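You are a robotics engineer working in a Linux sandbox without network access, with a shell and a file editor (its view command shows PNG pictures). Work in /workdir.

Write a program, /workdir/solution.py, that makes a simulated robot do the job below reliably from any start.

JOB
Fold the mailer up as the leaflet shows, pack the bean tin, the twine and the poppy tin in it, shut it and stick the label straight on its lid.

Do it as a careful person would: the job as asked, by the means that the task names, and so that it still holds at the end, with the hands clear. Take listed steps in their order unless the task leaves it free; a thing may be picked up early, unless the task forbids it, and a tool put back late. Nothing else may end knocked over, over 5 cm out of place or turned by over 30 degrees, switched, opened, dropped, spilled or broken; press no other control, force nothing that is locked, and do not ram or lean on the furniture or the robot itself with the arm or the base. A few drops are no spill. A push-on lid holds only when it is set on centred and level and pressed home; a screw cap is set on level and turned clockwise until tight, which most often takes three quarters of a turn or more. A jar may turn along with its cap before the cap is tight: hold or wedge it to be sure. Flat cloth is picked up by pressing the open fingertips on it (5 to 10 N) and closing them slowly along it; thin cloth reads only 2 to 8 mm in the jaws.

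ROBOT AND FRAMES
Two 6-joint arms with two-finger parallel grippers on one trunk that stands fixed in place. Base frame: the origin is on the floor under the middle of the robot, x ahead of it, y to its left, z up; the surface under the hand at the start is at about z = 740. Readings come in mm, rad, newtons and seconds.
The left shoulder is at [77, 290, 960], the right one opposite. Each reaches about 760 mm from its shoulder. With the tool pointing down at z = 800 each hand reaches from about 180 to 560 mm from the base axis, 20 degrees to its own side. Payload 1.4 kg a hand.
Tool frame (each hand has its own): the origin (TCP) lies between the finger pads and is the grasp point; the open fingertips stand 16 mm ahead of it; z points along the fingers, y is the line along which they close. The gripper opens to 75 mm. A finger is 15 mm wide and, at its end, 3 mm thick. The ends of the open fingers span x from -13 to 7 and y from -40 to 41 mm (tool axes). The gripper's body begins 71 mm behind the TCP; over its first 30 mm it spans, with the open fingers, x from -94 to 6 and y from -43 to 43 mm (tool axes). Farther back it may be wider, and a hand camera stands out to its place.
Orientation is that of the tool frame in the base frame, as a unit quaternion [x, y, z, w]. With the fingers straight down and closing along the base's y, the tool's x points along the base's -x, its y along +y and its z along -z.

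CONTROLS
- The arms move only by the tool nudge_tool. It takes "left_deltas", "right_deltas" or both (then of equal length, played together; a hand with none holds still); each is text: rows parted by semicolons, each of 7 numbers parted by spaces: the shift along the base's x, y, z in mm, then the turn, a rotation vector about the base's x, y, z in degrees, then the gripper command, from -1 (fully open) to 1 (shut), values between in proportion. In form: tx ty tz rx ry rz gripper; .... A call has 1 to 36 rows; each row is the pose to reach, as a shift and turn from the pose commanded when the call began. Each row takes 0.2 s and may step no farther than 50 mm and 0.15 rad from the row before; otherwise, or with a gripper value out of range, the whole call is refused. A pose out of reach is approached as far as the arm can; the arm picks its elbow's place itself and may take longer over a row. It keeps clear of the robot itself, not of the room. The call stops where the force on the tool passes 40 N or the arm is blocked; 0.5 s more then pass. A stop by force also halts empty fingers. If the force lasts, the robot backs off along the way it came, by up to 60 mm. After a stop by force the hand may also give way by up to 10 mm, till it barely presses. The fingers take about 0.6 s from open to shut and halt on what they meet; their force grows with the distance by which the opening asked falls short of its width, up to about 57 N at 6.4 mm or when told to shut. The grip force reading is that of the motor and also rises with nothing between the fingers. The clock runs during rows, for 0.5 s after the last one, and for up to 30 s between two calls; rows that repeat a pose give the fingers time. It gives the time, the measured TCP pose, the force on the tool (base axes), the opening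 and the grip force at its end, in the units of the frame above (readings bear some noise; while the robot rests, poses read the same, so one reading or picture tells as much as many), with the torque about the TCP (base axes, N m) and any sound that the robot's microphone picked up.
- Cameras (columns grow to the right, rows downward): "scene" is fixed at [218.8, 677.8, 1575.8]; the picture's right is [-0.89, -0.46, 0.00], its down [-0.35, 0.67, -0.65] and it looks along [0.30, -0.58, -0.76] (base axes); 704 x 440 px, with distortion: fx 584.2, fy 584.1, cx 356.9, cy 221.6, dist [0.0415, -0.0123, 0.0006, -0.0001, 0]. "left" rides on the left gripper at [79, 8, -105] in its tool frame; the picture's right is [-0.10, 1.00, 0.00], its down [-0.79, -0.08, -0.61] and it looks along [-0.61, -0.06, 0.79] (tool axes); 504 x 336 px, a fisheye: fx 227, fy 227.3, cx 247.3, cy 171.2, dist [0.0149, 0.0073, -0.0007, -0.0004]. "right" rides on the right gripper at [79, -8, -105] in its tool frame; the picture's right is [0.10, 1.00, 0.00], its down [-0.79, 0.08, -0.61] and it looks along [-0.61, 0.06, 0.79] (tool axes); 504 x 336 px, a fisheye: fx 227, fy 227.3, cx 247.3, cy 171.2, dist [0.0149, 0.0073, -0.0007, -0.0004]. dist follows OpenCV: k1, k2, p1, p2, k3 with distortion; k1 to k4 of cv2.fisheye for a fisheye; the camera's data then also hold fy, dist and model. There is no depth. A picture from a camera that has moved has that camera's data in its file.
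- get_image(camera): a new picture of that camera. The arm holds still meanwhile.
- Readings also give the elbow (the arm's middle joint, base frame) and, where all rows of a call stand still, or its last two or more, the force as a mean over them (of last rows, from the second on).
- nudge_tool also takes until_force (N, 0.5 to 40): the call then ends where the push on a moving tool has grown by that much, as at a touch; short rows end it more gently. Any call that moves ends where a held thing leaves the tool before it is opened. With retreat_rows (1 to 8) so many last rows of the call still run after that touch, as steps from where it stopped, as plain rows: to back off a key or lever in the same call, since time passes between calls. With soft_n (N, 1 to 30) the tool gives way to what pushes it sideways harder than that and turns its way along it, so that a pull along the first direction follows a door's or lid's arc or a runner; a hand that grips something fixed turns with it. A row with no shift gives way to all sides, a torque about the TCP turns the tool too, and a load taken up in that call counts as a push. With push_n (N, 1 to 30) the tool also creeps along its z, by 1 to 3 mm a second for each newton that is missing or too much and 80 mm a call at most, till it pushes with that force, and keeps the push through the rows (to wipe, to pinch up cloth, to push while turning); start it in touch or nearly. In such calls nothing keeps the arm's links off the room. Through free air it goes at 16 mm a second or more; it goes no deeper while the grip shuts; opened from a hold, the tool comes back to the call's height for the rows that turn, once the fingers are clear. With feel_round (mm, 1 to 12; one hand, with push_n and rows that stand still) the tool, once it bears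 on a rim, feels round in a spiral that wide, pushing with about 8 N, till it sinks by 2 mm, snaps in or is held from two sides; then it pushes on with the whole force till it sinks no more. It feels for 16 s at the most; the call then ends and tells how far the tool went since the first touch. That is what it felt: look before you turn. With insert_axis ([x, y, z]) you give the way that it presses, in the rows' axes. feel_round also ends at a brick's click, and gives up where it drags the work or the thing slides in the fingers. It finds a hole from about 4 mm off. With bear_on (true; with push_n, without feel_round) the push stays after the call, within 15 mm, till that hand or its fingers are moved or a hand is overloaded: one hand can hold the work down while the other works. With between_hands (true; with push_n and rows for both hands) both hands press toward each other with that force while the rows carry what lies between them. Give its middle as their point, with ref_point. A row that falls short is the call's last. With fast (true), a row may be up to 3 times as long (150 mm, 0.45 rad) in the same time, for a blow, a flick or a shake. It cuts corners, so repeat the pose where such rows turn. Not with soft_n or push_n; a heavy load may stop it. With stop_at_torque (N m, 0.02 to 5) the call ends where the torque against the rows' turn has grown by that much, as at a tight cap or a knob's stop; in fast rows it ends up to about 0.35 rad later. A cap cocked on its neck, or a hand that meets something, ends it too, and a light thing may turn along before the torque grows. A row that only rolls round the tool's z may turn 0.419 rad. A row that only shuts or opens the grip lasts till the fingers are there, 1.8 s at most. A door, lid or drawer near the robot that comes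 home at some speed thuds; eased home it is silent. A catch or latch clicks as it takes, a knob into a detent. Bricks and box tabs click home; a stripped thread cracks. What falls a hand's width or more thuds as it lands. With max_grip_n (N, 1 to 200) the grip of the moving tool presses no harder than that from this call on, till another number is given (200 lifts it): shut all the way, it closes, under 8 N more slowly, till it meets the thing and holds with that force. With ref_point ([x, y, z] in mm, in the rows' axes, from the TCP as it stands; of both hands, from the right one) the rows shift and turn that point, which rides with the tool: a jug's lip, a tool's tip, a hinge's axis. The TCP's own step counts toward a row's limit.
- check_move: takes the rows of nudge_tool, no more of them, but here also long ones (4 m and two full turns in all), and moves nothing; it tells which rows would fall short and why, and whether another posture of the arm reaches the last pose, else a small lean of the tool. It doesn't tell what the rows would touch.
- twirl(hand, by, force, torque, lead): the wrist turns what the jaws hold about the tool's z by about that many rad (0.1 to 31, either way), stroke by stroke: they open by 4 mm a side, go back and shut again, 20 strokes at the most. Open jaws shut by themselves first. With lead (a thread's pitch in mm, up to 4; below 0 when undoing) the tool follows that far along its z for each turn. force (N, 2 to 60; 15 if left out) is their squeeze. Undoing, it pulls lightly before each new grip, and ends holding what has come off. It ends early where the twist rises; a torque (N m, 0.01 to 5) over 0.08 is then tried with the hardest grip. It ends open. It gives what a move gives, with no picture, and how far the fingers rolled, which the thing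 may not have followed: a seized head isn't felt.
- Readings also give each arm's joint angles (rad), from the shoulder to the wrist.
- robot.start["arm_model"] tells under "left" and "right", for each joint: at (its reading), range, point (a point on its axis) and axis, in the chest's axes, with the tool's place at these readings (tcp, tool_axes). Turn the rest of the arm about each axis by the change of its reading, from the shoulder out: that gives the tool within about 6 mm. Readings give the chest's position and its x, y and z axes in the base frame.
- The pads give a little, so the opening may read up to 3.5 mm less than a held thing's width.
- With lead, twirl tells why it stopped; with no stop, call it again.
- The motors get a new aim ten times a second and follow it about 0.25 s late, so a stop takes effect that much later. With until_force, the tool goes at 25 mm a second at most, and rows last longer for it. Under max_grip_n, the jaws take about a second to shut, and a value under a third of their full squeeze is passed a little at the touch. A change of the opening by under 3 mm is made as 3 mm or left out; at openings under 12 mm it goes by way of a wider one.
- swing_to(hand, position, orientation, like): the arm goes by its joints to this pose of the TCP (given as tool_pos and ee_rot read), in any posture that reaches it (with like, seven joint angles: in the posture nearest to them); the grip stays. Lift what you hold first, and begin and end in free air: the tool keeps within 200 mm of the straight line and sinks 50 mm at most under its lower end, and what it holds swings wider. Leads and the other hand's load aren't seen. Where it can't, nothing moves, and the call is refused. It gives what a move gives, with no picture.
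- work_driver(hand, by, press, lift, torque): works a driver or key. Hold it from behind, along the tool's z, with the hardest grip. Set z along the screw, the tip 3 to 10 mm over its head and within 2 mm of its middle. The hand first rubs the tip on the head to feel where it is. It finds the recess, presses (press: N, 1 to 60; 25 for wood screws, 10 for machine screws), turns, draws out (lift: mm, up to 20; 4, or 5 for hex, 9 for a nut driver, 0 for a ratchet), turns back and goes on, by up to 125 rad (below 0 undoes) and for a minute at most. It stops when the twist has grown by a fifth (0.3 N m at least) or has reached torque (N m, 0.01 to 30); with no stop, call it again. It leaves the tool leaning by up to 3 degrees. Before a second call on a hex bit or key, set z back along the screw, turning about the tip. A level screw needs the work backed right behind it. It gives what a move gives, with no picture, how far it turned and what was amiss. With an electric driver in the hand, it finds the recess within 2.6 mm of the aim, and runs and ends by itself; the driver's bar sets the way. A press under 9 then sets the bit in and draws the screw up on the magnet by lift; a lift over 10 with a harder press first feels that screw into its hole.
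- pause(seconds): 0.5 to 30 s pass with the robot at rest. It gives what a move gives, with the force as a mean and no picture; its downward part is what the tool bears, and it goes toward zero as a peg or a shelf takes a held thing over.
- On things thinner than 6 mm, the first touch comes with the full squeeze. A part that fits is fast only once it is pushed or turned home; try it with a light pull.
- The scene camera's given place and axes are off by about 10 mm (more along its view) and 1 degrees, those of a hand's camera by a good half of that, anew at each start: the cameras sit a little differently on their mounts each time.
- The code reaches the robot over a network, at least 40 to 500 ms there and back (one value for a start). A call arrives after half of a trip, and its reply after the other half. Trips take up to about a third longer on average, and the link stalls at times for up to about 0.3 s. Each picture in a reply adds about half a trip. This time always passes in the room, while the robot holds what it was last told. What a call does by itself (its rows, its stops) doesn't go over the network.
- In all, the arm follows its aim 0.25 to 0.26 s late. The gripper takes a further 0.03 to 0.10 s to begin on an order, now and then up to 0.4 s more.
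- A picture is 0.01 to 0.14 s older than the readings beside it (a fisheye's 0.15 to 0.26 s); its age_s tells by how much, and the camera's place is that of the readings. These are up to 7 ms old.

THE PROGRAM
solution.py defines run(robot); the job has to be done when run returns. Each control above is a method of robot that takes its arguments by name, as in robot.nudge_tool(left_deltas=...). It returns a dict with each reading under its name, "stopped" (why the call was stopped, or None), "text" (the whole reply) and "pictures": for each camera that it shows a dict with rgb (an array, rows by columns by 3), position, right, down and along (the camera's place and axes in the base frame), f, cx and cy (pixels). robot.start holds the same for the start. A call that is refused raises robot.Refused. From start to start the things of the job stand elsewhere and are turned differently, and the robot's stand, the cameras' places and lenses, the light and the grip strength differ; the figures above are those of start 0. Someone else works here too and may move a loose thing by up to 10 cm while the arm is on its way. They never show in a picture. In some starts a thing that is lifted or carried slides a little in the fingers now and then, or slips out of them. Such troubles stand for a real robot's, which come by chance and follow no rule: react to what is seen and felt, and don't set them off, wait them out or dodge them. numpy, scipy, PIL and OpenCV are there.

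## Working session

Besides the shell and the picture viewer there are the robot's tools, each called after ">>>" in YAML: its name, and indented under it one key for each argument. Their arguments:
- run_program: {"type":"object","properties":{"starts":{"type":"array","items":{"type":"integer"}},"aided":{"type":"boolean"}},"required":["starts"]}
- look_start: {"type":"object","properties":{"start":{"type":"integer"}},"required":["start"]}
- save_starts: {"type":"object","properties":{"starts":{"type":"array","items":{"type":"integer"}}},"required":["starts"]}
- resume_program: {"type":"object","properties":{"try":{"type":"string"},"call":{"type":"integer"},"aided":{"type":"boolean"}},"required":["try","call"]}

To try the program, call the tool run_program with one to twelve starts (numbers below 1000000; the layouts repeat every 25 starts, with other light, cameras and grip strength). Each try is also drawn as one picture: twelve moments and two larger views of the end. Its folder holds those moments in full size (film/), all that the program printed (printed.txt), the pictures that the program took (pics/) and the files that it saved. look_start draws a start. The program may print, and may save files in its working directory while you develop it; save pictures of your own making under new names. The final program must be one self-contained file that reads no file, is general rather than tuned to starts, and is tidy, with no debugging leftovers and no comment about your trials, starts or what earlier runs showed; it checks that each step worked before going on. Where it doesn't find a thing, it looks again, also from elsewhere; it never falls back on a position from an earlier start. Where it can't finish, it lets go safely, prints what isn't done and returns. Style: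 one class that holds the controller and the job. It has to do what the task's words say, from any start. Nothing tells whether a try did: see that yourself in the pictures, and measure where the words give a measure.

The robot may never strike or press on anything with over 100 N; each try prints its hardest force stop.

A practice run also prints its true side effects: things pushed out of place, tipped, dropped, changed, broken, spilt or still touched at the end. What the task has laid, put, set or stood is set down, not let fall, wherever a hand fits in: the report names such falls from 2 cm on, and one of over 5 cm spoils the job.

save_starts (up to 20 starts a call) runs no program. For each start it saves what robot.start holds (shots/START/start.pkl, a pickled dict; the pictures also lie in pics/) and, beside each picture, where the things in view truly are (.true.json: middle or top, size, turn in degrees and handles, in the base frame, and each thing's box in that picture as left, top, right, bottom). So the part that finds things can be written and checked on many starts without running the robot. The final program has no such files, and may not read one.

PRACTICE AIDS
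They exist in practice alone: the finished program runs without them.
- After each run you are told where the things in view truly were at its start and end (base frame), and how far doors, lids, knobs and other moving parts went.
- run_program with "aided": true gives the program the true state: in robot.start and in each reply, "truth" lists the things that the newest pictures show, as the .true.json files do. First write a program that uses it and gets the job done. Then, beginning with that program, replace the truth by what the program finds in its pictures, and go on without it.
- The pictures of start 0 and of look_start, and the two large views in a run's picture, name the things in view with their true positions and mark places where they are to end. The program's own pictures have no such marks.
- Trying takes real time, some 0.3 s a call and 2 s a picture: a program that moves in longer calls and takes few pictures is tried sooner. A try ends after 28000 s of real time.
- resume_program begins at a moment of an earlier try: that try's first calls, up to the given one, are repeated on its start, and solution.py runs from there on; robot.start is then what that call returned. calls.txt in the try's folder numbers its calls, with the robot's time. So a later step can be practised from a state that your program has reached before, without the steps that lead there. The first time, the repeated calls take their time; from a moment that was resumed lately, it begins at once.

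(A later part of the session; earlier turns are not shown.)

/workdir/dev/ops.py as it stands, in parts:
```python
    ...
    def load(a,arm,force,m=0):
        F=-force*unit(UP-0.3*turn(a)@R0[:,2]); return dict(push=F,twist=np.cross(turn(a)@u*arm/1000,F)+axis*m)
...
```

```bash
cd /workdir/dev; cat core.py ctl.py geo.py
```

```text
import numpy as np, cv2, time, pickle, json
from scipy.spatial.transform import Rotation as Rot
np.set_printoptions(precision=1,suppress=True,linewidth=160)
HANDS=('left','right')
SIDE={'left':1,'right':-1}
QLO=np.array([-2.583,-1.536,0.035,-1.536,0.035,-2.059]); QHI=np.array([3.019,2.059,3.054,1.536,3.107,2.059])
def unit(v):
    v=np.asarray(v,float); return v/np.linalg.norm(v)
def rv(v): return Rot.from_rotvec(v).as_matrix()
def rx(a): c,s=np.cos(a),np.sin(a); return np.array([[1,0,0],[0,c,-s],[0,s,c]])
def ry(a): c,s=np.cos(a),np.sin(a); return np.array([[c,0,s],[0,1,0],[-s,0,c]])
def rz(a): c,s=np.cos(a),np.sin(a); return np.array([[c,-s,0],[s,c,0],[0,0,1]])
def logr(R): return Rot.from_matrix(R).as_rotvec()
D=np.radians
TOOL0=np.array([[0,0,1.],[0,1,0],[-1,0,0]])
L1=264.; L2=np.hypot(245,60); A2=np.arctan2(60,245); L3=74.; L4=166.4; OFF=44.
def fk(h,q,full=False):
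    s=SIDE[h]; R1=rz(-s*q[0]); p1=np.array([60.2,300.*s,960]); p2=p1+R1@[20,0,0]
    R2=R1@ry(q[1]); p3=p2+R2@[0,0,L1]
    R3=R2@ry(q[2]-np.pi/2); p4=p3+R3@[245,0,60]
    R4=R3@ry(q[3]); w=p4+R4@[L3,0,0]
    R5=R4@rz(s*(q[4]-np.pi/2)); R=R5@rx(-s*q[5])@TOOL0
    p=w+R@[OFF,0,L4]
    if full: return p,R,np.array([p1,p2,p3,p4,w,w]),np.array([[0,0,-s],R1[:,1],R1[:,1],R1[:,1],s*R4[:,2],-s*R5[:,0]])
    return p,R
def ik(h,p,R):
    """joint angles and margin to the limits (rad; below 0: out of reach)"""
    s=SIDE[h]; w=p-R@[OFF,0,L4]-[60.2,300.*s,960]
    yaw=np.arctan2(w[1],w[0]); Rl=rz(-yaw)@R; z=Rl[:,2]
    b=np.arcsin(np.clip(z[1],-1,1)); phi=np.arctan2(-z[2],z[0])
    M=(ry(phi)@rz(b)).T@Rl@TOOL0.T; roll=np.arctan2(M[2,1],M[1,1])
    r=np.hypot(w[0],w[1])-20-L3*np.cos(phi); hh=w[2]+L3*np.sin(phi); d=np.hypot(r,hh)
    c=(d*d-L1*L1-L2*L2)/(2*L1*L2); over=(L1+L2-d)/100
    e=np.arccos(np.clip(c,-1,1))
    q2=np.arctan2(r,hh)-np.arctan2(L2*np.sin(e),L1+L2*np.cos(e)); q3=e+A2
    q=np.array([-s*yaw,q2,q3,phi-q2-q3+np.pi/2,np.pi/2+s*b,-s*roll])
    return q,min((q-QLO).min(),(QHI-q).min(),over)
def frame(z,y=None,x=None):
    z=unit(z)
    if y is not None:
        x=unit(np.cross(y,z)); y=np.cross(z,x)
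    else:
        y=unit(np.cross(z,x)); x=np.cross(y,z)
    return np.column_stack([x,y,z])
CAMP={'left':np.array([79,8,-105.]),'right':np.array([79,-8,-105.])}
def camR(h):
    s=SIDE[h]; return frame([-0.607,-0.0615*s,0.792],x=[-0.1*s,0.995,0])
def project(pic,P,R=None,t=None):
    if R is None: R=np.column_stack([pic['right'],pic['down'],pic['along']]); t=np.array(pic['position'])
    X=(np.asarray(P,float)-t)@R; k=pic['dist']
    if pic['model']=='fisheye':
        r=np.hypot(X[...,0],X[...,1])+1e-9; th=np.arctan2(r,X[...,2]); t2=th*th
        s=th*(1+t2*(k[0]+t2*(k[1]+t2*(k[2]+t2*k[3]))))/r; x=X[...,0]*s; y=X[...,1]*s
    else:
        z=np.maximum(X[...,2],1e-6); a=X[...,0]/z; b=X[...,1]/z; r2=np.minimum(a*a+b*b,2); s=1+r2*(k[0]+r2*(k[1]+r2*k[4]))
        x=a*s+2*k[2]*a*b+k[3]*(r2+2*a*a); y=b*s+k[2]*(r2+2*b*b)+2*k[3]*a*b
    return np.stack([pic['cx']+pic['f']*x,pic['cy']+pic['fy']*y],-1)
def rays(pic,uv):
    uv=np.asarray(uv,float); x=(uv[...,0]-pic['cx'])/pic['f']; y=(uv[...,1]-pic['cy'])/pic['fy']; k=pic['dist']
    if pic['model']=='fisheye':
        td=np.hypot(x,y)+1e-9; th=td.copy()
        for _ in range(6):
            t2=th*th; th=td/(1+t2*(k[0]+t2*(k[1]+t2*(k[2]+t2*k[3]))))
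        s=np.sin(th)/td; return np.stack([x*s,y*s,np.cos(th)],-1)
    a,b=x.copy(),y.copy()
    for _ in range(6):
        r2=a*a+b*b; s=1+r2*(k[0]+r2*(k[1]+r2*k[4]))
        a,b=(x-2*k[2]*a*b-k[3]*(r2+2*a*a))/s,(y-k[2]*(r2+2*b*b)-2*k[3]*a*b)/s
    v=np.stack([a,b,np.ones_like(a)],-1); return v/np.linalg.norm(v,axis=-1,keepdims=True)
def campose(pic):
    R=np.column_stack([pic['right'],pic['down'],pic['along']]); u,_,v=np.linalg.svd(R)
    return u@v,np.array(pic['position'],float)
def q6(r,h): return np.array(r[h+'_joint angles'])[[0,1,3,4,5,6]]
def pose(r,h): return np.array(r[h+'_tool_pos'],float),Rot.from_quat(r[h+'_ee_rot']).as_matrix()
class Dev:
    def __init__(s,robot):
        s.robot=robot; s.r=robot.start; s.log=[]; s.moves=[]; s.truth={}
        s.cmd={h:pose(s.r,h) for h in HANDS}; s.g={h:1-2*s.r[h+'_opening']/75 for h in HANDS}
        s.note(s.r)
    def note(s,r):
        for t in r.get('truth',[]): s.truth[t['name']]=t
    def pic(s,cam,tag=''):
        r=s.robot.get_image(camera=cam); s.note(r); p=r['pictures'][cam]
        s.log.append(dict(cam=cam,tag=tag,pic=p,r={k:v for k,v in s.r.items() if k not in('pictures',)},truth=r.get('truth'),cmd=dict(s.cmd),nm=len(s.moves)))
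        return p
    def save(s): pickle.dump(s.log,open('log.pkl','wb')); pickle.dump(s.moves,open('moves.pkl','wb'))
    def go(s,h,p,R=None,g=None,step=40,rstep=0.13,hold=0,**kw):
        p0,R0=s.cmd[h]; p=np.array(p,float); R=R0 if R is None else R
        if g is not None: s.g[h]=g
        d=p-p0; w=logr(R@R0.T)
        n=int(max(np.linalg.norm(d)/step,np.linalg.norm(w)/rstep))+1
        if n>36-hold:
            s.go(h,p0+d/2,rv(w/2)@R0,g,step,rstep,**kw); return s.go(h,p,R,g,step,rstep,hold,**kw)
        m=min(ik(h,p0+d*k/n,rv(w*k/n)@R0)[1] for k in range(1,n+1))
        if m<0: print('unreachable',h,p,m)
        ks=list(range(1,n+1))+[n]*hold
        rows=';'.join(' '.join('%.2f'%v for v in [*(d*k/n),*np.degrees(w*k/n),np.clip(s.g[h],-1,1)]) for k in ks)
        s.r=s.robot.nudge_tool(**{h+'_deltas':rows},**kw); s.cmd[h]=(p,R)
        ex=[l for l in s.r['text'].split('\n') if not l.startswith(('time','left_','right_','chest','left joints','right joints'))]
        if ex or s.r['stopped']: print('   >>',s.r['stopped'],ex)
        return s.r
    def rows(s,h,poses,g=None):
        p0,R0=s.cmd[h]
        return ';'.join(' '.join('%.2f'%v for v in [*(p-p0),*np.degrees(logr(R@R0.T)),np.clip(s.g[h],-1,1)]) for p,R in poses)
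    def goq(s,h,q,hold=1,n=None,g=None,**kw):
        if g is not None: s.g[h]=g
        q0,_=ik(h,*s.cmd[h])
        if n is None:
            P=[fk(h,q0+(q-q0)*k/20) for k in range(21)]
            n=int(20*max(max(np.linalg.norm(a[0]-b[0])/45,np.linalg.norm(logr(a[1]@b[1].T))/0.14) for a,b in zip(P,P[1:])))+1
        if n+hold>36:
            s.goq(h,(q+q0)/2,0); return s.goq(h,q,hold)
        P=[fk(h,q0+(q-q0)*k/n) for k in list(range(1,n+1))+[n]*hold]
        s.r=s.robot.nudge_tool(**{h+'_deltas':s.rows(h,P)},**kw); s.cmd[h]=P[-1]
        ex=[l for l in s.r['text'].split('\n') if not l.startswith(('time','left_','right_','chest','left joints','right joints','stops so'))]
        if ex or s.r['stopped']: print('   >>',s.r['stopped'],ex)
        s.moves.append((h,q,q6(s.r,h),s.r[h+'_force'],s.r[h+'_moment']))
        return s.r
    def swing(s,h,p,R):
        q,m=ik(h,np.array(p,float),R)
        if m<0: print('unreachable',h,p,m); return None
        try: s.r=s.robot.swing_to(hand=h,position=[float(v) for v in p],orientation=[float(v) for v in Rot.from_matrix(R).as_quat()],like=[float(v) for v in np.insert(q,2,0)])
        except s.robot.Refused as e:
            print('refused',e); return None
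        s.cmd[h]=(np.array(p,float),R); return s.r
    def err(s,h):
        p,R=pose(s.r,h); return p-s.cmd[h][0],np.degrees(logr(R@s.cmd[h][1].T))
def aim(h,p,tilt=0,roll=0,side=0):
    """tool frame leaning outward by tilt, rolled by roll"""
    yaw=np.arctan2(p[1]-300*SIDE[h],p[0]-60)
    return rz(yaw)@ry(D(90-tilt))@rz(D(side))@rx(D(roll))@TOOL0
def watchdog(sec):
    import threading, os, _thread
    def stop():
        _thread.interrupt_main(); time.sleep(30); os._exit(1)
    t=threading.Timer(sec,stop); t.daemon=True; t.start(); return t
def dbg(*a):
    with open('dbg.txt','a') as f: print(*a,file=f)
PLAY=np.array([9,29,20,18,17,18])*1e-3; BIAS=np.array([0,-4,-2,0,0,0])*1e-3
KP=np.array([80,80,80,10,10,10.])
TIP=np.array([-3,0,16.])
def grav(h,q):
    p,R,P,A=fk(h,q,True)
    com=np.array([(P[1]+P[2])/2,(P[2]+P[3])/2,(P[3]+P[4])/2,P[4]+R[:,2]*20,P[4]+R[:,2]*80+R[:,0]*5]); m=np.array([1.47,0.98,0.47,0.40,0.7])
    tau=np.zeros(6)
    for j in range(1,6):
        d=m[j-1:]@(com[j-1:]-P[j])/1000; tau[j]=-9.81*(A[j,0]*d[1]-A[j,1]*d[0])
    return tau
class Ctl(Dev):
    def __init__(s,robot,cal):
        super().__init__(robot); s.x=cal; s.lead={h:np.zeros(6) for h in HANDS}; s.q={h:q6(s.r,h) for h in HANDS}; s.F={h:np.zeros(6) for h in HANDS}
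        s.want={h:s.model(h,s.q[h],s.lead[h]) for h in HANDS}; s.n=0; s.band={h:np.array([BIAS-PLAY,BIAS+PLAY]) for h in HANDS}
    def __getstate__(s): return {k:v for k,v in s.__dict__.items() if k not in('robot','log')}
    def keep(s):
        import os
        os.makedirs('st',exist_ok=True); pickle.dump(s.__getstate__(),open(f'st/{s.n}.pkl','wb'))
    def mark(s,name):
        dbg('MARK',name,'call',s.n); pickle.dump(s.__getstate__(),open(f'state_{s.n}.pkl','wb'))
    def pic(s,cam,tag=''):
        s.n+=1; p=super().pic(cam,tag); s.log[-1]['true']={h:s.now(h) for h in HANDS}; s.log[-1]['n']=s.n; return p
    def model(s,h,q,dirn):
        x=s.x[h]; tau=grav(h,q)
        p,R=fk(h,q+x[:6]+x[12:18]*tau+x[18:24]*dirn+x[24:30]*np.tanh(tau/0.1)+x[36:42]*(q-[0,.5,1.5,1,1.57,0]))
        Rb=rv(x[33:36]); b=np.array([60,300*SIDE[h],900]); R=Rb@R
        return Rb@(p-b)+b+x[30:33]+R@TIP,R
    def now(s,h):
        q=ik(h,*pose(s.r,h))[0]; return s.model(h,q,np.tanh((ik(h,*s.cmd[h])[0]-q)/0.008))
    def solve(s,h,p,R,dirn):
        pn,Rn=p-R@TIP,R
        for _ in range(3):
            q,m=ik(h,pn,Rn); pt,Rt=s.model(h,q,dirn); dR=R@Rt.T; pn=pn+(p-R@TIP)-(pt-Rt@TIP); Rn=dR@Rn
        return ik(h,pn,Rn)
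    def slack(s,h):
        lo,hi=s.band[h]; return (lo+hi)/2+s.lead[h]*(hi-lo)/2
    def anchor(s,h,turn=False):
        p,R=s.now(h); R=R if turn else s.want[h][1]; s.want[h]=(p,R); s.q[h]=s.solve(h,p,R,s.lead[h])[0]
    def play(s,plan,**kw):
        """plan: hand -> list of (q, grip, force)"""
        n=max(len(v) for v in plan.values()); poses={}
        for h,W in plan.items():
            W=W+[W[-1]]*(n-len(W)); out=[]
            for q,g,F in W:
                s.lead[h]=np.clip(s.lead[h]+(q-s.q[h])/0.002,-1,1); s.q[h]=q
                p,R,P,A=fk(h,q,True); tau=np.cross(A,(p+R@TIP-P)/1000)@F[:3]+A@F[3:]
                out.append((fk(h,np.clip(q+s.slack(h)+tau/KP,QLO+.01,QHI-.01)),g))
            poses[h]=out; s.F[h]=W[-1][2]
        fine={h:[] for h in poses}; last={h:s.cmd[h] for h in poses}
        for k in range(n):
            m=int(max(max(np.linalg.norm(poses[h][k][0][0]-last[h][0])/48,np.linalg.norm(logr(poses[h][k][0][1]@last[h][1].T))/0.145) for h in poses))+1
            for h in poses:
                (p,R),g=poses[h][k]; p0,R0=last[h]; w=logr(R@R0.T)
                fine[h]+=[((p0+(p-p0)*i/m,rv(w*i/m)@R0),g) for i in range(1,m+1)]; last[h]=(p,R)
        n=len(fine[h])
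        for a in range(0,n,36):
            args={}
            for h in fine:
                p0,R0=s.cmd[h]
                args[h+'_deltas']=';'.join(' '.join('%.2f'%v for v in [*(p-p0),*np.degrees(logr(R@R0.T)),g]) for (p,R),g in fine[h][a:a+36])
                s.cmd[h],s.g[h]=fine[h][a:a+36][-1]
            s.r=s.robot.nudge_tool(**args,**kw); s.n+=1; s.note(s.r)
            ex=[l for l in s.r['text'].split('\n') if not l.startswith(('time','left_','right_','chest','left joints','right joints','stops so'))]
            if ex or s.r['stopped']: dbg('   >>',s.robot.n,ex)
            if s.r['stopped'] or 'out of reach' in s.r['text']:
                if not s.r['stopped']: s.lost=getattr(s,'lost',set())|set(fine)
                for h in fine:
                    s.cmd[h]=pose(s.r,h); s.q[h]=q6(s.r,h); s.lead[h]*=0; s.want[h]=s.now(h); s.F[h]=np.zeros(6)
                s.keep(); return False
        s.keep(); return True
    def track(s,h,way,step=10,rstep=0.1):
        """way: list of dict(p,R,g,F); straight lines between"""
        out=[]; p0,R0=s.want[h]; g=s.g[h]; F0=s.F[h]; q0=s.q[h]; lead=s.lead[h].copy()
        for w in way:
            p=np.array(w.get('p',p0),float); R=w.get('R',R0); g=w.get('g',g); F=np.r_[w.get('F',F0),0,0,0][:6]; d=logr(R@R0.T)
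            n=max(int(max(np.linalg.norm(p-p0)/w.get('step',step),np.linalg.norm(d)/rstep))+1,w.get('n',1))
            for k in range(1,n+1):
                q,m=s.solve(h,p0+(p-p0)*k/n,rv(d*k/n)@R0,lead)
                if m<0: dbg('unreachable',h,p,m)
                lead=np.clip(lead+(q-q0)/0.002,-1,1); q0=q
                out.append((q,g,F0+(F-F0)*k/n))
            p0,R0,F0=p,R,F
        s.want[h]=(p0,R0); return out
    def joint(s,h,p,R,g=None):
        p=np.array(p,float); q,m=s.solve(h,p,R,np.zeros(6)); q0=s.q[h]; g=s.g[h] if g is None else g
        if m<0: dbg('unreachable',h,p,m)
        P=[fk(h,q0+(q-q0)*k/10) for k in range(11)]
        n=int(10*max(max(np.linalg.norm(a[0]-b[0])/40,np.linalg.norm(logr(a[1]@b[1].T))/0.12) for a,b in zip(P,P[1:])))+1
        s.want[h]=(p,R); return [(q0+(q-q0)*k/n,g,np.zeros(6)) for k in list(range(1,n+1))]
    def to(s,h,p,R,g=None): return s.play({h:s.joint(h,p,R,g)})
    def do(s,h,*way,**kw):
        st={k:kw.pop(k) for k in('step','rstep') if k in kw}; return s.play({h:s.track(h,way,**st)},**kw)
    def rep(s,h,tag=''):
        p,R=s.now(h); dbg(s.n,tag,h,'at',p,'err',p-s.want[h][0],np.degrees(logr(R@s.want[h][1].T)),'F',s.r[h+'_force'],'op',s.r[h+'_opening'])
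    def angles(s,*names):
        T={t['name']:t for t in s.r.get('truth',[])}
        m=T.get('mailer')
        dbg('      ',{k.replace('mailer ',''):t['now'] for k,t in T.items() if 'now' in t and abs(t['now'])>0.9},m and (m['centre'],m['yaw'],m['tilt']))
def resume(robot,path):
    s=Ctl.__new__(Ctl); s.__dict__.update(pickle.load(open(path,'rb'))); s.robot=robot; s.log=[]; s.r=robot.start; return s
NAT=np.diag([-1.,1,-1])
def lean(dx=0,dy=0,roll=0): return rv(D([dy,-dx,0]))@rz(D(roll))@NAT
def rect(x0,x1,y0,y1): return [(x0,y0),(x1,y0),(x1,y1),(x0,y1)]
def sym(half): return half+[(x,-y) for x,y in half[::-1]]
# name: parent, hinge point, hinge axis, outline
PANELS={'base':(None,None,None,rect(-61.3,61.3,-98.9,98.9)),
 'front':('base',(-61.3,0),(0,1),sym([(-61.3,95.2),(-134.3,95.2),(-134.3,10.6),(-126.8,7.3),(-123.8,.1)])),
 'back':('base',(61.3,0),(0,-1),rect(61.3,134.2,-95.2,95.2)),
 'lid':('back',(134.2,0),(0,-1),rect(134.2,253.7,-87.2,87.2)),
 'tuck':('lid',(253.7,0),(0,-1),sym([(253.7,83),(305,82.3),(315.5,78),(319.7,68)]))}
for s_,n_ in((1,'L'),(-1,'R')):
    m_=lambda pts:[(x,s_*y) for x,y in pts]
    ear_=[(65,95.2),(65,150),(67.5,153.3),(118,153),(131,128),(133,95.2)]
    PANELS['fear'+n_]=('front',(0,s_*95.2),(s_,0),m_([(-x,y) for x,y in ear_]))
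    PANELS['bear'+n_]=('back',(0,s_*95.2),(s_,0),m_(ear_))
    PANELS['wing'+n_]=('lid',(0,s_*87.2),(s_,0),m_([(137,87.2),(143,110),(160,132.5),(187,150.6),(223,150.6),(245,87.2)]))
    PANELS['outer'+n_]=('base',(0,s_*98.9),(s_,0),m_(rect(-62,62,98.9,171.8)))
    PANELS['top'+n_]=('outer'+n_,(0,s_*171.8),(s_,0),m_(rect(-58.7,58.7,171.8,178.5)))
    PANELS['inner'+n_]=('top'+n_,(0,s_*178.5),(s_,0),m_([(-58.5,178.5),(58.5,178.5),(56,249),(-56,249)]))
def frames(ang):
    F={}
    for n,(par,pt,ax,_) in PANELS.items():
        if par is None: F[n]=(np.eye(3),np.zeros(3)); continue
        R0,t0=F[par]; Rh=rv(np.r_[ax,0]*D(ang.get(n,0))); p=np.r_[pt,0.]
        F[n]=(R0@Rh,t0+R0@(p-Rh@p))
    return F
```

```bash
cd /workdir/dev; cat box.py ops.py; cat m.sh e6.py e9.py
```

```text
OTHER={'left':'right','right':'left'}
def own(v): return v if np.ndim(v)==2 else lean(v[0],-v[1],v[2])
class Counter:
    def __init__(s,robot,n): s.robot=robot; s.n=n; s.Refused=robot.Refused; s.start=robot.start
    def __getattr__(s,k):
        f=getattr(s.robot,k)
        def g(**kw):
            s.n+=1; return f(**kw)
        return g
class Box(Ctl):
    def keep(s): pass
    def mark(s,name):
        s.calls=s.robot.n; dbg('MARK',name,'call',s.calls); pickle.dump(s.__getstate__(),open(f'state_{name}.pkl','wb'))
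    def locate(s):
        T=s.truth; m=T['mailer']; s.c=np.array([m['centre'][0],m['centre'][1],741.5]); s.B=rz(D(m['yaw']+90)); dbg('   box',s.c,m['yaw']+90,'tilt',m['tilt'])
    def way(s,h,at=None,lean_=None,gap=None,push=None,off=0,twist=(0,0,0),**kw):
        k=SIDE[h]; w=dict(kw)
        if lean_ is not None: s.lean[h]=lean_
        M=np.diag([1.,k,1]); w['R']=s.B@M@own(s.lean[h])@M
        if at is not None: w['p']=s.c+s.B@(np.array(at,float)*[1,k,1])-w['R'][:,1]*k*off
        if gap is not None: w['g']=1-2*gap/75
        if push is not None: w['F']=np.r_[s.B@M@push,k*s.B@M@twist]
        return w
    def mv(s,h,*steps,**kw):
        return s.do(h,*[s.way(h,**st) for st in steps],**kw)
    def fly(s,h,at,lean_,gap=None,off=0):
        if h in getattr(s,'lost',()):
            s.lost.discard(h); s.swing(h,*pose(s.r,h)); dbg('resync',h)
        w=s.way(h,at,lean_,gap,off=off); return s.to(h,w['p'],w['R'],w.get('g'))
    def firm(s,h,*steps,limit=5,gain=0.7,tag=None):
        """each step in a call of its own; the lag left over is turned into extra push for the next"""
        for st in steps:
            p,R,P,A=fk(h,s.q[h],True); J=np.cross(A,(p+R@TIP-P)/1000); C=J.T@(J/KP[:,None])
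            e=s.want[h][0]-s.now(h)[0]; e*=max(0,1-2/(np.linalg.norm(e)+1e-9))
            F=s.F[h][:3]+gain*np.linalg.solve(C+np.eye(3)*1e-3,e/1000); F=np.r_[F*min(1,limit/(np.linalg.norm(F)+1e-9)),0,0,0]
            w=s.way(h,**st); w.setdefault('F',F); s.F[h]=w['F']; ok=s.do(h,w)
            if tag: s.say('%s ff%s'%(tag,np.round(s.B.T@w['F'][:3]*[1,SIDE[h],1],1)),h)
    def where(s,h):
        p,R=s.now(h); return s.B.T@(p-s.c)*[1,SIDE[h],1]
    def rise(s,h,z):
        p,R=s.want[h]; s.do(h,dict(F=[0,0,0]),dict(p=[p[0],p[1],s.c[2]+z],step=25))
    def say(s,tag,h=None):
        m={t['name']:t for t in s.r.get('truth',[])}
        a={k.replace('mailer ','').replace('left ','L').replace('right ','R').replace(' ',''):round(t['now']) for k,t in m.items() if 'now' in t and abs(t['now'])>1.5}
        b=m.get('mailer'); f=''
        if h: f='%s at %s err %s F %s op %.0f'%(h[0],np.round(s.where(h)),np.round(s.B.T@(s.now(h)[0]-s.want[h][0])*[1,SIDE[h],1]),np.round(s.r[h+'_force']),s.r[h+'_opening'])
        dbg(s.robot.n,'%.0fs'%s.r['time'],tag,f,' '.join('%s=%d'%kv for kv in a.items()),b and (*map(int,b['centre']),int(b['yaw']+90),b['tilt']))
    def upright(s,h,at,ahead=12,roll=0):
        k=SIDE[h]; p=s.c+s.B@[at[0],k*at[1],0]; u=s.B.T@unit([p[0]-60,p[1]-300*k,0])
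        for t in range(0,40,2):
            v=(ahead+t*u[0],-k*t*u[1],roll); R=s.B@lean(v[0],-k*v[1],k*roll)
            if ik(h,p-R@TIP-[0,0,35],R)[1]>0.1: break
        return v
    def hold(s,h,at,lean_=None,force=11,gap=0,z=60):
        lean_=lean_ or s.upright(h,at)
        s.fly(h,(*at,z),lean_,gap); s.mv(h,S((*at,12),step=20),S((*at,3),step=4),S(push=(0,0,-force),n=3))
def S(at=None,lean_=None,**kw): return dict(at=at,lean_=lean_,**kw)
def on(name,ang,x,y,n=0):
    R,t=frames(ang)[name]; return R@[x,y,n]+t
def begin(robot,state=None,cal='004_start1'):
    if state is None:
        d=Box(Counter(robot,0),{h:pickle.load(open(f'/workdir/dev/cal_{cal}_{h}.pkl','rb')) for h in HANDS}); d.lean={h:(0,0,0) for h in HANDS}; d.locate()
    else:
        import glob
        run,name=state.split('/'); d=Box.__new__(Box); d.__dict__.update(pickle.load(open(glob.glob(f'/workdir/runs/{run}_*/state_{name}.pkl')[0],'rb')))
        d.robot=Counter(robot,d.calls); d.log=[]; d.r=robot.start
    return d
UP=np.array([0,0,1.])
def lift(d,*a,**k):
    for n in range(3):
        ok=lift1(d,*a,**k); d.locate()
        if ok: break
def lift1(d,h,edge,u,lean_,top,length,press=20,squeeze=12,stepwise=False,spare=7,moment=0.15,tag='lift'):
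    """one finger outside the free edge, the other on the card; squeeze and turn about the crease"""
    u=np.r_[u,0.]; edge=np.r_[edge,0.]; axis=np.cross(UP,u); R0=own(lean_); turn=lambda a:rv(axis*D(a))
    def load(a,arm,force,m=0):
        F=-force*unit(UP-0.3*turn(a)@R0[:,2]); return dict(push=F,twist=np.cross(turn(a)@u*arm/1000,F)+axis*m)
    def say(t):
        y=d.B.T@d.now(h)[1][:,1]*[1,SIDE[h],1]; a=-np.degrees(np.arcsin(y[2]*np.sign(y@u))); d.say('%s %s tilt %.1f gf %.0f'%(tag,t,a,d.r[h+'_grip_force']),h); return a
    p=edge+u*(37.5-spare); d.fly(h,p+UP*45,turn(-3.3)@R0,75)
    d.mv(h,S(p+UP*22,step=10),S(p+UP*12,step=4)); p=p-0.5*(d.where(h)-p)*[1,1,0]
    d.mv(h,S(p-UP*3,step=3)); say('touch'); d.anchor(h)
    clear=37.5-(d.where(h)-edge)@u
    d.mv(h,S(**load(0,0,press/2),n=2),S(**load(0,22,press),n=3),S(gap=45,n=2),max_grip_n=squeeze+2); a0=say('closed %.0f'%clear)
    gap=d.r[h+'_opening']; d.anchor(h,True); arm=max(gap,length)-gap/2; foot=d.where(h)+turn(a0)@u*arm
    at=lambda a,**kw:S(foot-turn(a)@u*arm,turn(a)@R0,**load(a,arm,press*(1-a/220),moment),**kw)
    steps=[S(foot-turn(a0)@u*arm,turn(a0)@R0,**load(a0,arm*0.8,press),n=2,gap=gap-15),at(3,n=3),*[at(a) for a in np.linspace(8,top,int(top/5))],S(n=2)]
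    if stepwise:
        for k in range(0,len(steps),2): d.mv(h,*steps[k:k+2],max_grip_n=squeeze); say(k)
    else: d.mv(h,*steps,max_grip_n=squeeze); say('top')
    ok=d.r[h+'_grip_force']>3
    d.mv(h,S(gap=75),max_grip_n=200)
    d.mv(h,S(push=(0,0,0),n=2),S(foot-turn(top)@u*arm+UP*25),S(foot-u*arm+UP*110,R0,step=25)); say('off'); return ok
def drag(d,h,x,y,angle=0,at=(0,20),press=9):
    k=SIDE[h]; v=d.upright(h,at,6); d.fly(h,(*at,40),v,70); d.mv(h,S((*at,10),step=15),S((*at,-3),step=4),S(push=(0,0,-press),n=3))
    p,R=d.want[h]; B=rz(D(angle)); c=np.array([x,y,d.c[2]]); q=c+B@d.B.T@(p-d.c); F=unit(q-p+1e-9)*press*0.35-UP*press
    d.do(h,dict(F=F,n=2),dict(p=q,R=B@d.B.T@R,step=12),dict(F=-UP*press,n=2)); d.say('dragged',h)
    d.rise(h,50); d.locate()
def flaps_up(d):
    lift(d,'right',(-134.3,30),(1,0),(0,20,-90),48,73,tag='front')
    lift(d,'right',(0,249),(0,-1),(10,0,0),50,70.5,tag='rstrip')
    d.fly('right',(0,300,200),(0,0,0))
    lift(d,'left',(0,249),(0,-1),(10,0,0),50,70.5,tag='lstrip')
    d.fly('left',(0,300,200),(0,0,0))
    lift(d,'right',(131.2,126),(-1,0),(0,5,-90),62,70,spare=7,tag='back')
    d.mark('flaps')
def lidpt(b,r=135,y=88): return on('back',dict(back=b),61.3+r,y,-8)
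def lidpush(b,f=1.3): return f*np.array([-np.sin(D(b)),0,np.cos(D(b))])
LID={20:(10,76,0),35:(10,76,0),50:(8,76,0),65:(5,75,0),80:(3,75,0),95:(0,75,0),110:(0,75,0),125:(0,75,0),140:(0,72,0),155:(0,65,0),165:(0,55,0),172:(0,45,0)}
def back_wall_b(d,h):
    o=OTHER[h]
    d.rise(o,60); d.hold(o,(0,25),(12,0,0),14,75); d.locate(); d.say('held',o)
    d.mv(h,S((193,180,45),(15,45,0),gap=0),S((193,168,4)),S((193,136,2),push=(0,-1,0))); d.say('under',h)
    d.firm(h,S((191,122,25),(15,62,0)),S((190,105,42),(12,75,0)),*[S(lidpt(b),LID[b]) for b in(20,35,50,65,80)],tag='up')
    d.mv(h,*[S(lidpt(b),LID[b],push=(0,0,0)) for b in(65,50,35,20)]); d.say('back',h)
    d.mark('half')
def back_wall_c(d,h):
    o=OTHER[h]
    d.rise(o,70); d.fly(o,(-40,212,80),(0,0,0),60); d.hold(o,(0,212),(8,0,0),20,60); d.locate(); d.say('held',o)
    d.firm(h,*[S(lidpt(b),LID[b]) for b in LID if b>20],tag='over')
    d.mv(h,S(push=(0,0,-3),n=3)); d.say('pressed',h)
    d.mv(h,*[S(lidpt(b),LID[b],push=(0,0,0),step=20) for b in(155,140,125,110,95,80,65)]); d.say('back',h)
    d.mv(h,S(lidpt(70,y=185),(10,55,0),step=20)); d.say('out',h)
    d.mark('back')
def front_wall(d,h):
    d.locate(); pt=lambda b,r=56:on('front',dict(front=b),-61.3-r,-25,-6)
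    d.fly(h,(-60,200,150),(0,20,-45),0); d.fly(h,(-140,-25,90),(15,20,-90),0)
    d.mv(h,S((-138,-25,15))); d.say('front',h)
    d.firm(h,S((-123,-25,22)),*[S(pt(b),(a,20,-90)) for b,a in((55,20),(75,20),(95,20),(115,20),(135,20),(155,20),(172,20))],tag='front')
    d.mv(h,S(push=(0,0,-5),n=3)); d.say('pressed',h)
    d.mv(h,*[S(pt(b),push=(0,0,0),step=15) for b in(155,135,115,95,75)],S((-90,-25,110),step=20)); d.say('out',h)
    d.mark('front')
#!/bin/bash
cd /workdir/dev; ./mk.sh core.py ctl.py geo.py box.py ops.py $1
def run(robot):
    watchdog(900)
    d=begin(robot); d.fly('left',(0,300,200),(0,0,0))
    drag(d,"right",405,-30)
    flaps_up(d)
def run(robot):
    watchdog(900)
    d=begin(robot); d.fly('left',(0,300,200),(0,0,0))
    lift1(d,'right',(131.2,126),(-1,0),(0,5,-90),62,70,spare=7,tag='back',stepwise=True); d.locate()
    d.fly('right',(0,300,200),(0,0,0))
    lift1(d,'left',(0,249),(0,-1),(10,0,0),50,70.5,tag='lstrip',stepwise=True)
```

View /workdir/start0/pics/000_scene.png

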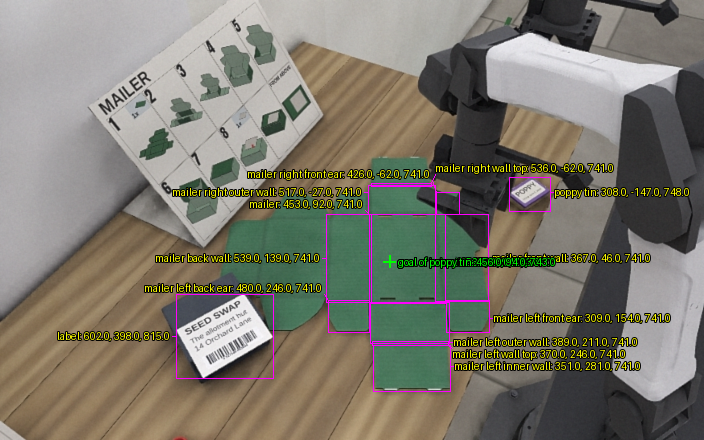

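```bash
cd /workdir; ls runs | tail -30; ls runs/026*; cat runs/026*/dbg.txt; ls pics; cat dev/chk.py dev/dry.py dev/sheet.py
```

```text
002_start0
003_start0
004_start1
004_start8
005_start1
006_start1
007_start1
008_start1
009_start1
010_start1
011_start1
012_start1
013_start1
014_start1
015_start1
016_start1
017_start1
018_start1
019_start1
020_start1
021_start1
022_start1
023_start1
024_start1
025_start1
026_start1
calls.txt
dbg.txt
film
film.png
pics
printed.txt
solution.py
   box [372.  -52.  741.5] 0.0 tilt 0
4 10s back touch tilt -3.8 gf 0 r at [100. 131.   1.] err [-3.  1.  4.] F [-4.  1.  6.] op 75  (372, -52, 741, 0, 0)
5 18s back closed 6 tilt -2.6 gf 9 r at [102. 130.  -3.] err [ 2. -1. -3.] F [-4.  0. 23.] op 62  (374, -53, 742, 0, 0)
6 20s back 0 tilt 2.6 gf 1 r at [ 96. 131.   1.] err [-6.  0. -0.] F [ 3.  0. 16.] op 47  (374, -53, 742, 1, 0)
7 21s back 2 tilt 12.1 gf 0 r at [ 94. 130.   6.] err [-7. -1. -2.] F [ 2.  0. 14.] op 47  (374, -53, 742, 1, 0)
8 23s back 4 tilt 21.6 gf 0 r at [ 92. 130.  10.] err [-7. -0. -4.] F [ 2.  1. 13.] op 47  (374, -53, 742, 1, 0)
9 24s back 6 tilt 31.6 gf 0 r at [ 90. 130.  14.] err [-6. -0. -6.] F [5. 0. 7.] op 46  (374, -53, 742, 1, 0)
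10 26s back 8 tilt 41.0 gf 0 r at [ 84. 129.  16.] err [-7. -2. -9.] F [ 0. -0. 14.] op 46  (373, -53, 742, 0, 0)
11 27s back 10 tilt 50.2 gf 0 r at [ 80. 130.  18.] err [ -7.   0. -12.] F [ 5.  0. 10.] op 46  (373, -53, 742, 0, 0)
12 28s back 12 tilt 59.6 gf 0 r at [ 77. 130.  21.] err [ -4.  -0. -12.] F [ 6. -1. 10.] op 46  (373, -53, 742, 0, 0)
13 30s back 14 tilt 60.2 gf 0 r at [ 77. 129.  22.] err [ -4.  -1. -11.] F [ 5. -0.  9.] op 46  (373, -53, 742, 0, 0)
15 35s back off tilt 2.3 gf 0 r at [115. 129. 110.] err [13. -1.  0.] F [-9. -2.  0.] op 75  (371, -53, 742, 0, 0)
   box [371.  -53.  741.5] 0.0 tilt 0
19 46s lstrip touch tilt -2.7 gf 0 l at [ -2. 220.   0.] err [-3.  2.  3.] F [-1. -1.  9.] op 75  (371, -53, 742, 0, 0)
20 53s lstrip closed 9 tilt -2.1 gf 12 l at [ -6. 224.  -4.] err [-4.  4. -4.] F [ 0. -3. 23.] op 63  (370, -47, 742, 0, 0)
21 55s lstrip 0 tilt 2.7 gf 11 l at [ -5. 223.   1.] err [ 1. -1.  1.] F [-2.  2. 22.] op 62 Linnerwall=5 (370, -47, 742, 0, 0)
22 56s lstrip 2 tilt 11.9 gf 12 l at [ -4. 221.   7.] err [ 2. -2.  1.] F [-2.  2. 22.] op 62 Linnerwall=14 (370, -47, 742, 0, 0)
23 58s lstrip 4 tilt 21.3 gf 11 l at [ -3. 218.  13.] err [ 3. -3.  1.] F [-2.  1. 22.] op 62 Linnerwall=24 (370, -47, 742, 0, 0)
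24 59s lstrip 6 tilt 30.9 gf 11 l at [ -2. 215.  19.] err [ 3. -3.  1.] F [-2.  2. 19.] op 62 Linnerwall=33 (370, -47, 742, 0, 0)
25 60s lstrip 8 tilt 40.3 gf 11 l at [ -2. 211.  23.] err [ 4. -3.  0.] F [-2.  1. 18.] op 62 Linnerwall=42 (370, -47, 742, 0, 0)
26 62s lstrip 10 tilt 49.6 gf 12 l at [ -2. 206.  27.] err [ 4. -5. -0.] F [-2.  1. 18.] op 61 Linnerwall=52 (370, -47, 742, 0, 0)
27 63s lstrip 12 tilt 49.9 gf 11 l at [ -2. 206.  28.] err [ 4. -5.  0.] F [-2.  2. 17.] op 61 Linnerwall=52 (370, -47, 742, 0, 0)
29 68s lstrip off tilt 0.6 gf 0 l at [ -3. 229. 112.] err [2. 5. 4.] F [ 7. -4.  0.] op 75 Linnerwall=18 Lwalltop=-2 (370, -47, 742, 0, 0)
a.png
b.png
c.png
from core import *
exec(open('/workdir/dev/geo.py').read())
from scipy.spatial import ConvexHull
TIP=np.array([-3,0,16.])
def fill(poly,step=4):
    P=np.array(poly,float); lo,hi=P.min(0),P.max(0); G=np.stack(np.meshgrid(np.arange(lo[0],hi[0],step),np.arange(lo[1],hi[1],step)),-1).reshape(-1,2)
    c=P.astype(np.float32); G=[g for g in G if cv2.pointPolygonTest(c,(float(g[0]),float(g[1])),False)>=0]
    E=[a+(b-a)*k for a,b in zip(P,np.roll(P,-1,0)) for k in np.linspace(0,1,int(np.linalg.norm(b-a)/2)+2)]
    A=np.array(G+E); return np.c_[A,0*A[:,0]]
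PTS={n:fill(v[3]) for n,v in PANELS.items()}
def box(x,y,z): return [(a,b,c) for a in x for b in y for c in z]
def parts(h,op):
    o=op/2; out={}
    for s,n in((1,'f+'),(-1,'f-')): out[n]=box((-10,4),(s*o,s*(o+3)),(16,))+box((-94,7),(s*o,s*(o+22)),(-62,-72))
    out['body']=box((-94,6),(-43,43),(-71,-101)); out['motor']=box((-76,-12),(-32,32),(-101,-200))
    c=CAMP[h]; out['cam']=box((c[0]-8,c[0]+22),(c[1]-13,c[1]+13),(c[2]-22,c[2]+6)); out['boom']=box((-12,80),(c[1]-5,c[1]+5),(-122,-110))
    return {k:np.array(v,float) for k,v in out.items()}
_H={}
def hulls(h,op):
    k=(h,round(op))
    if k not in _H: _H[k]={n:(V,ConvexHull(V).equations) for n,V in parts(h,op).items()}
    return _H[k]
def clear(h,tip,R,op,ang,lim=8,skip=()):
    F=frames(ang); p=np.array(tip,float)-R@TIP; out={}
    for n,(V,E) in hulls(h,op).items():
        z=(V@R.T+p)[:,2].min()+1.5
        if z<lim: out[n+'/table']=z
        for m,(Rp,t) in F.items():
            if m in skip: continue
            Q=(PTS[m]@Rp.T+t-p)@R; d=(Q@E[:,:3].T+E[:,3]).max(1).min()-1.5
            if d<lim: out[n+'/'+m]=d
    return out
def show(tag,h,tip,R,op,ang,cs=((370,-50),(370,20),(370,110)),**k):
    c=clear(h,tip,R,op,ang,**k); ms=[ik(h,np.array([x,y,741.5])+tip-R@TIP,R) for x,y in cs]
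    print(tag,np.round(tip),'ik',' '.join('%.2f'%m for q,m in ms),'|',' '.join('%s:%.0f'%kv for kv in c.items()))
def on(name,ang,x,y,n=0):
    R,t=frames(ang)[name]; return R@[x,y,n]+t
# offline dry run of the op code: IK margins, robot body, hand-hand gaps
import sys
from chk import *
exec(open('ctl.py').read()); exec(open('box.py').read()); exec(open('ops.py').read())
def dbg(*a): pass
_H={}
def cloud(h,op):
    k=('c',h,round(op))
    if k not in _H:
        P=[]
        for n,(V,E) in hulls(h,op).items():
            P+=[a+(b-a)*t for i,a in enumerate(V) for b in V[:i] for t in(0,.25,.5,.75,1)]
        _H[k]=np.array(P)
    return _H[k]
class Dry(Box):
    def __init__(s,x,y,th=0):
        s.x={h:np.zeros(42) for h in HANDS}; s.lead={h:np.zeros(6) for h in HANDS}; s.F={h:np.zeros(6) for h in HANDS}; s.g={h:-1 for h in HANDS}
        s.q={h:ik(h,np.array([300,250.*SIDE[h],1000]),NAT)[0] for h in HANDS}; s.qc=dict(s.q); s.want={h:s.now(h) for h in HANDS}
        s.c=np.array([x,y,741.5]); s.B=rz(D(th)); s.lean={h:(0,0,0) for h in HANDS}; s.bad={}; s.r={'left_opening':70,'right_opening':70}; s.truth={}
    def now(s,h): return s.model(h,s.q[h],s.lead[h])
    def locate(s): pass
    def pic(s,*a,**k): pass
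    def mark(s,n): s.say('mark '+n)
    def say(s,tag,h=None):
        if s.bad: print('  ',tag,' '.join('%s:%.2f'%kv if kv[0][:2]=='ik' else '%s:%.0f'%kv for kv in s.bad.items()))
        s.bad={}
    def flag(s,k,v,lim):
        if v<lim: s.bad[k]=min(v,s.bad.get(k,1e9))
    def play(s,plan,**kw):
        n=max(len(v) for v in plan.values())
        for k in range(n):
            for h,W in plan.items():
                q,g,F=W[min(k,len(W)-1)]; s.q[h]=q; s.g[h]=g; s.F[h]=F
                p,R,P,A=fk(h,q,True); s.qc[h]=q+(np.cross(A,(p+R@TIP-P)/1000)@F[:3]+A@F[3:])/KP
                for qq in(q,s.qc[h]):
                    p2,R2=fk(h,qq); s.flag('ik'+h[0],min(ik(h,p2,R2)[1],(qq-QLO).min(),(QHI-qq).min()),.06)
                    C=cloud(h,(1-g)*37.5)@R2.T+p2; s.flag('body'+h[0],np.maximum(C[:,0]-168,C[:,2]-862).min(),40)
                s.flag('-offs'+h[0],-np.linalg.norm(p2-p),-75)
            if k%2 and k<n-1: continue
            (pl,Rl,Pl,_),(pr,Rr,Pr,_)=[fk(h,s.q[h],True) for h in HANDS]
            if np.linalg.norm(pl-pr)<350:
                Q=(cloud('left',(1-s.g['left'])*37.5)@Rl.T+pl-pr)@Rr
                s.flag('hands',min((Q@E[:,:3].T+E[:,3]).max(1).min() for V,E in hulls('right',(1-s.g['right'])*37.5).values()),40)
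                L=lambda P:np.concatenate([np.linspace(P[i],P[i+1],6) for i in(2,3)])
                s.flag('arms',np.linalg.norm(L(Pl)[:,None]-L(Pr),axis=2).min()-90,30)
        return True
for x,y in eval(sys.argv[2]) if len(sys.argv)>2 else((372,-52),(372,20),(372,110)):
    print('box',x,y); d=Dry(x,y); exec(sys.argv[1])
import sys,cv2,numpy as np,glob,os
# sheet.py [run] cols scale names...
a=sys.argv[1:]
run=sorted(glob.glob('/workdir/runs/*'))[-1] if a[0]=='-' else glob.glob(f'/workdir/runs/{a[0]}*')[0]
cols=int(a[1]); w=int(a[2]); fs=[]
for n in a[3:]: fs+=sorted(glob.glob(f'{run}/pics/{n}*.png') or glob.glob(f'{run}/{n}*.png'))
ims=[]
for f in fs:
    im=cv2.imread(f); im=(255*(im/255.)**0.8).astype(np.uint8); im=cv2.resize(im,(w,int(w*0.65)),interpolation=cv2.INTER_CUBIC if w>im.shape[1] else cv2.INTER_AREA)
    cv2.putText(im,os.path.basename(f)[:-4],(3,14),0,0.5,(0,255,255),1); ims.append(im)
while len(ims)%cols: ims.append(ims[0]*0)
cv2.imwrite('/workdir/pics/a.png',np.vstack([np.hstack(ims[i:i+cols]) for i in range(0,len(ims),cols)]))
```

```bash
cd /workdir; cat dev/t9.py; python3 - <<'E'
import json,glob
for n in range(12):
    T={}
    for f in glob.glob(f'shots/{n}/pics/*.true.json')+glob.glob(f'shots/{n}/*.true.json'):
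        for t in json.load(open(f))['things']: T[t['name']]=t
    print(n,' | '.join('%s %s %s'%(k,[int(v) for v in t['centre'][:2]],t.get('yaw')) for k,t in T.items() if not k.startswith('mailer ')))
E
```

```text
from core import *
exec(open('flat.py').read())
import glob
poly,P,N=outline_samples(HALF)
ims=[]
for s in range(12):
    st=pickle.load(open(f'../shots/{s}/start.pkl','rb')); pic=st['pictures']['scene']
    T={}
    for f in glob.glob(f'../shots/{s}/pics/*.true.json'):
        for t in json.load(open(f))['things']: T[t['name']]=t
    c=np.array(T['mailer']['centre']); c[2]=743; Rm=rz(D(T['mailer']['yaw']+90))
    R,t=campose(pic); R2,t2,info=fit_flat(pic,Rm.T@R,Rm.T@(t-c),P,N)
    if info['n']>100: R,t=Rm@R2,Rm@t2+c
    k=3.0; X,Y=np.meshgrid(np.arange(950,100,-k),np.arange(650,-620,-k),indexing='ij')
    uv=project(pic,np.stack([X,Y,X*0+740],-1),R,t); im=sample(pic['rgb'],uv)[...,::-1].copy()
    px=lambda p:(int((650-p[1])/k),int((950-p[0])/k))
    cv2.polylines(im,[np.array([px(c[:2]+Rm[:2,:2]@p) for p in poly])],True,(0,255,255),1)
    for n,col in(('bean tin',(0,0,255)),('poppy tin',(255,0,255)),('twine',(0,255,0)),('label',(255,0,0))):
        if n in T:
            o=T[n]; Ro=rz(D(o['yaw']))[:2,:2]; cv2.polylines(im,[np.array([px(np.array(o['centre'][:2])+Ro@(np.array(o['size'][:2])*v/2)) for v in([1,1],[1,-1],[-1,-1],[-1,1])])],True,col,1)
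    for x in(200,400,600,800):
        for y in(-400,-200,0,200,400): cv2.drawMarker(im,px((x,y)),(255,255,255),cv2.MARKER_CROSS,6)
    cv2.putText(im,str(s),(3,14),0,0.5,(0,255,255),1); ims.append(im)
cv2.imwrite('../pics/a.png',np.vstack([np.hstack(ims[i:i+3]) for i in range(0,12,3)]))
0 mailer [453, 92] -62.0 | bean tin [424, -198] 145.0 | twine [483, -294] -147.0 | poppy tin [308, -147] -114.0 | label [602, 398] -117.0
1 mailer [372, -52] -90.0 | bean tin [578, -306] -135.0 | twine [727, -370] 165.0 | poppy tin [491, -406] 135.0 | label [456, 309] -59.0
2 mailer [334, -46] -71.0 | bean tin [267, -289] 60.0 | twine [568, -186] 54.0 | poppy tin [524, -330] 11.0 | label [456, 367] -88.0
3 mailer [322, 20] -127.0 | bean tin [364, -285] 19.0 | twine [456, -355] 100.0 | poppy tin [564, -319] -44.0 | label [476, 386] -126.0
4 mailer [422, 27] -65.0 | bean tin [358, -352] -23.0 | twine [626, -138] -171.0 | poppy tin [384, -229] -84.0 | label [385, 418] -122.0
5 mailer [338, 90] -72.0 | bean tin [409, -267] -84.0 | twine [505, -284] -120.0 | poppy tin [306, -339] 155.0 | label [563, 354] -117.0
6 mailer [394, -23] -72.0 | bean tin [582, -199] 139.0 | twine [496, -333] -149.0 | poppy tin [727, -262] -112.0 | label [597, 300] -78.0 | new foam ring [365, 700] 0.0 | scrap tray [525, 590] -90.0 | label feeder [634, 308] -78.0
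7 mailer [421, -37] -89.0 | bean tin [421, -383] -120.0 | twine [679, -358] -129.0 | poppy tin [572, -266] -148.0 | label [507, 372] -76.0
8 mailer [355, 63] -86.0 | bean tin [266, -197] 103.0 | twine [453, -296] 150.0 | poppy tin [532, -178] -14.0 | label [370, 376] -55.0
9 mailer [331, -93] -76.0 | bean tin [367, -428] -147.0 | twine [591, -384] 123.0 | poppy tin [536, -279] -65.0 | label [303, 336] -123.0
10 mailer [423, 41] -91.0 | bean tin [364, -299] -119.0 | twine [490, -283] 148.0 | poppy tin [539, -181] -108.0 | label [574, 404] -80.0
11 mailer [330, 120] -91.0 | bean tin [442, -225] 56.0 | twine [644, -142] -88.0 | poppy tin [444, -93] -2.0 | label [480, 467] -75.0
```

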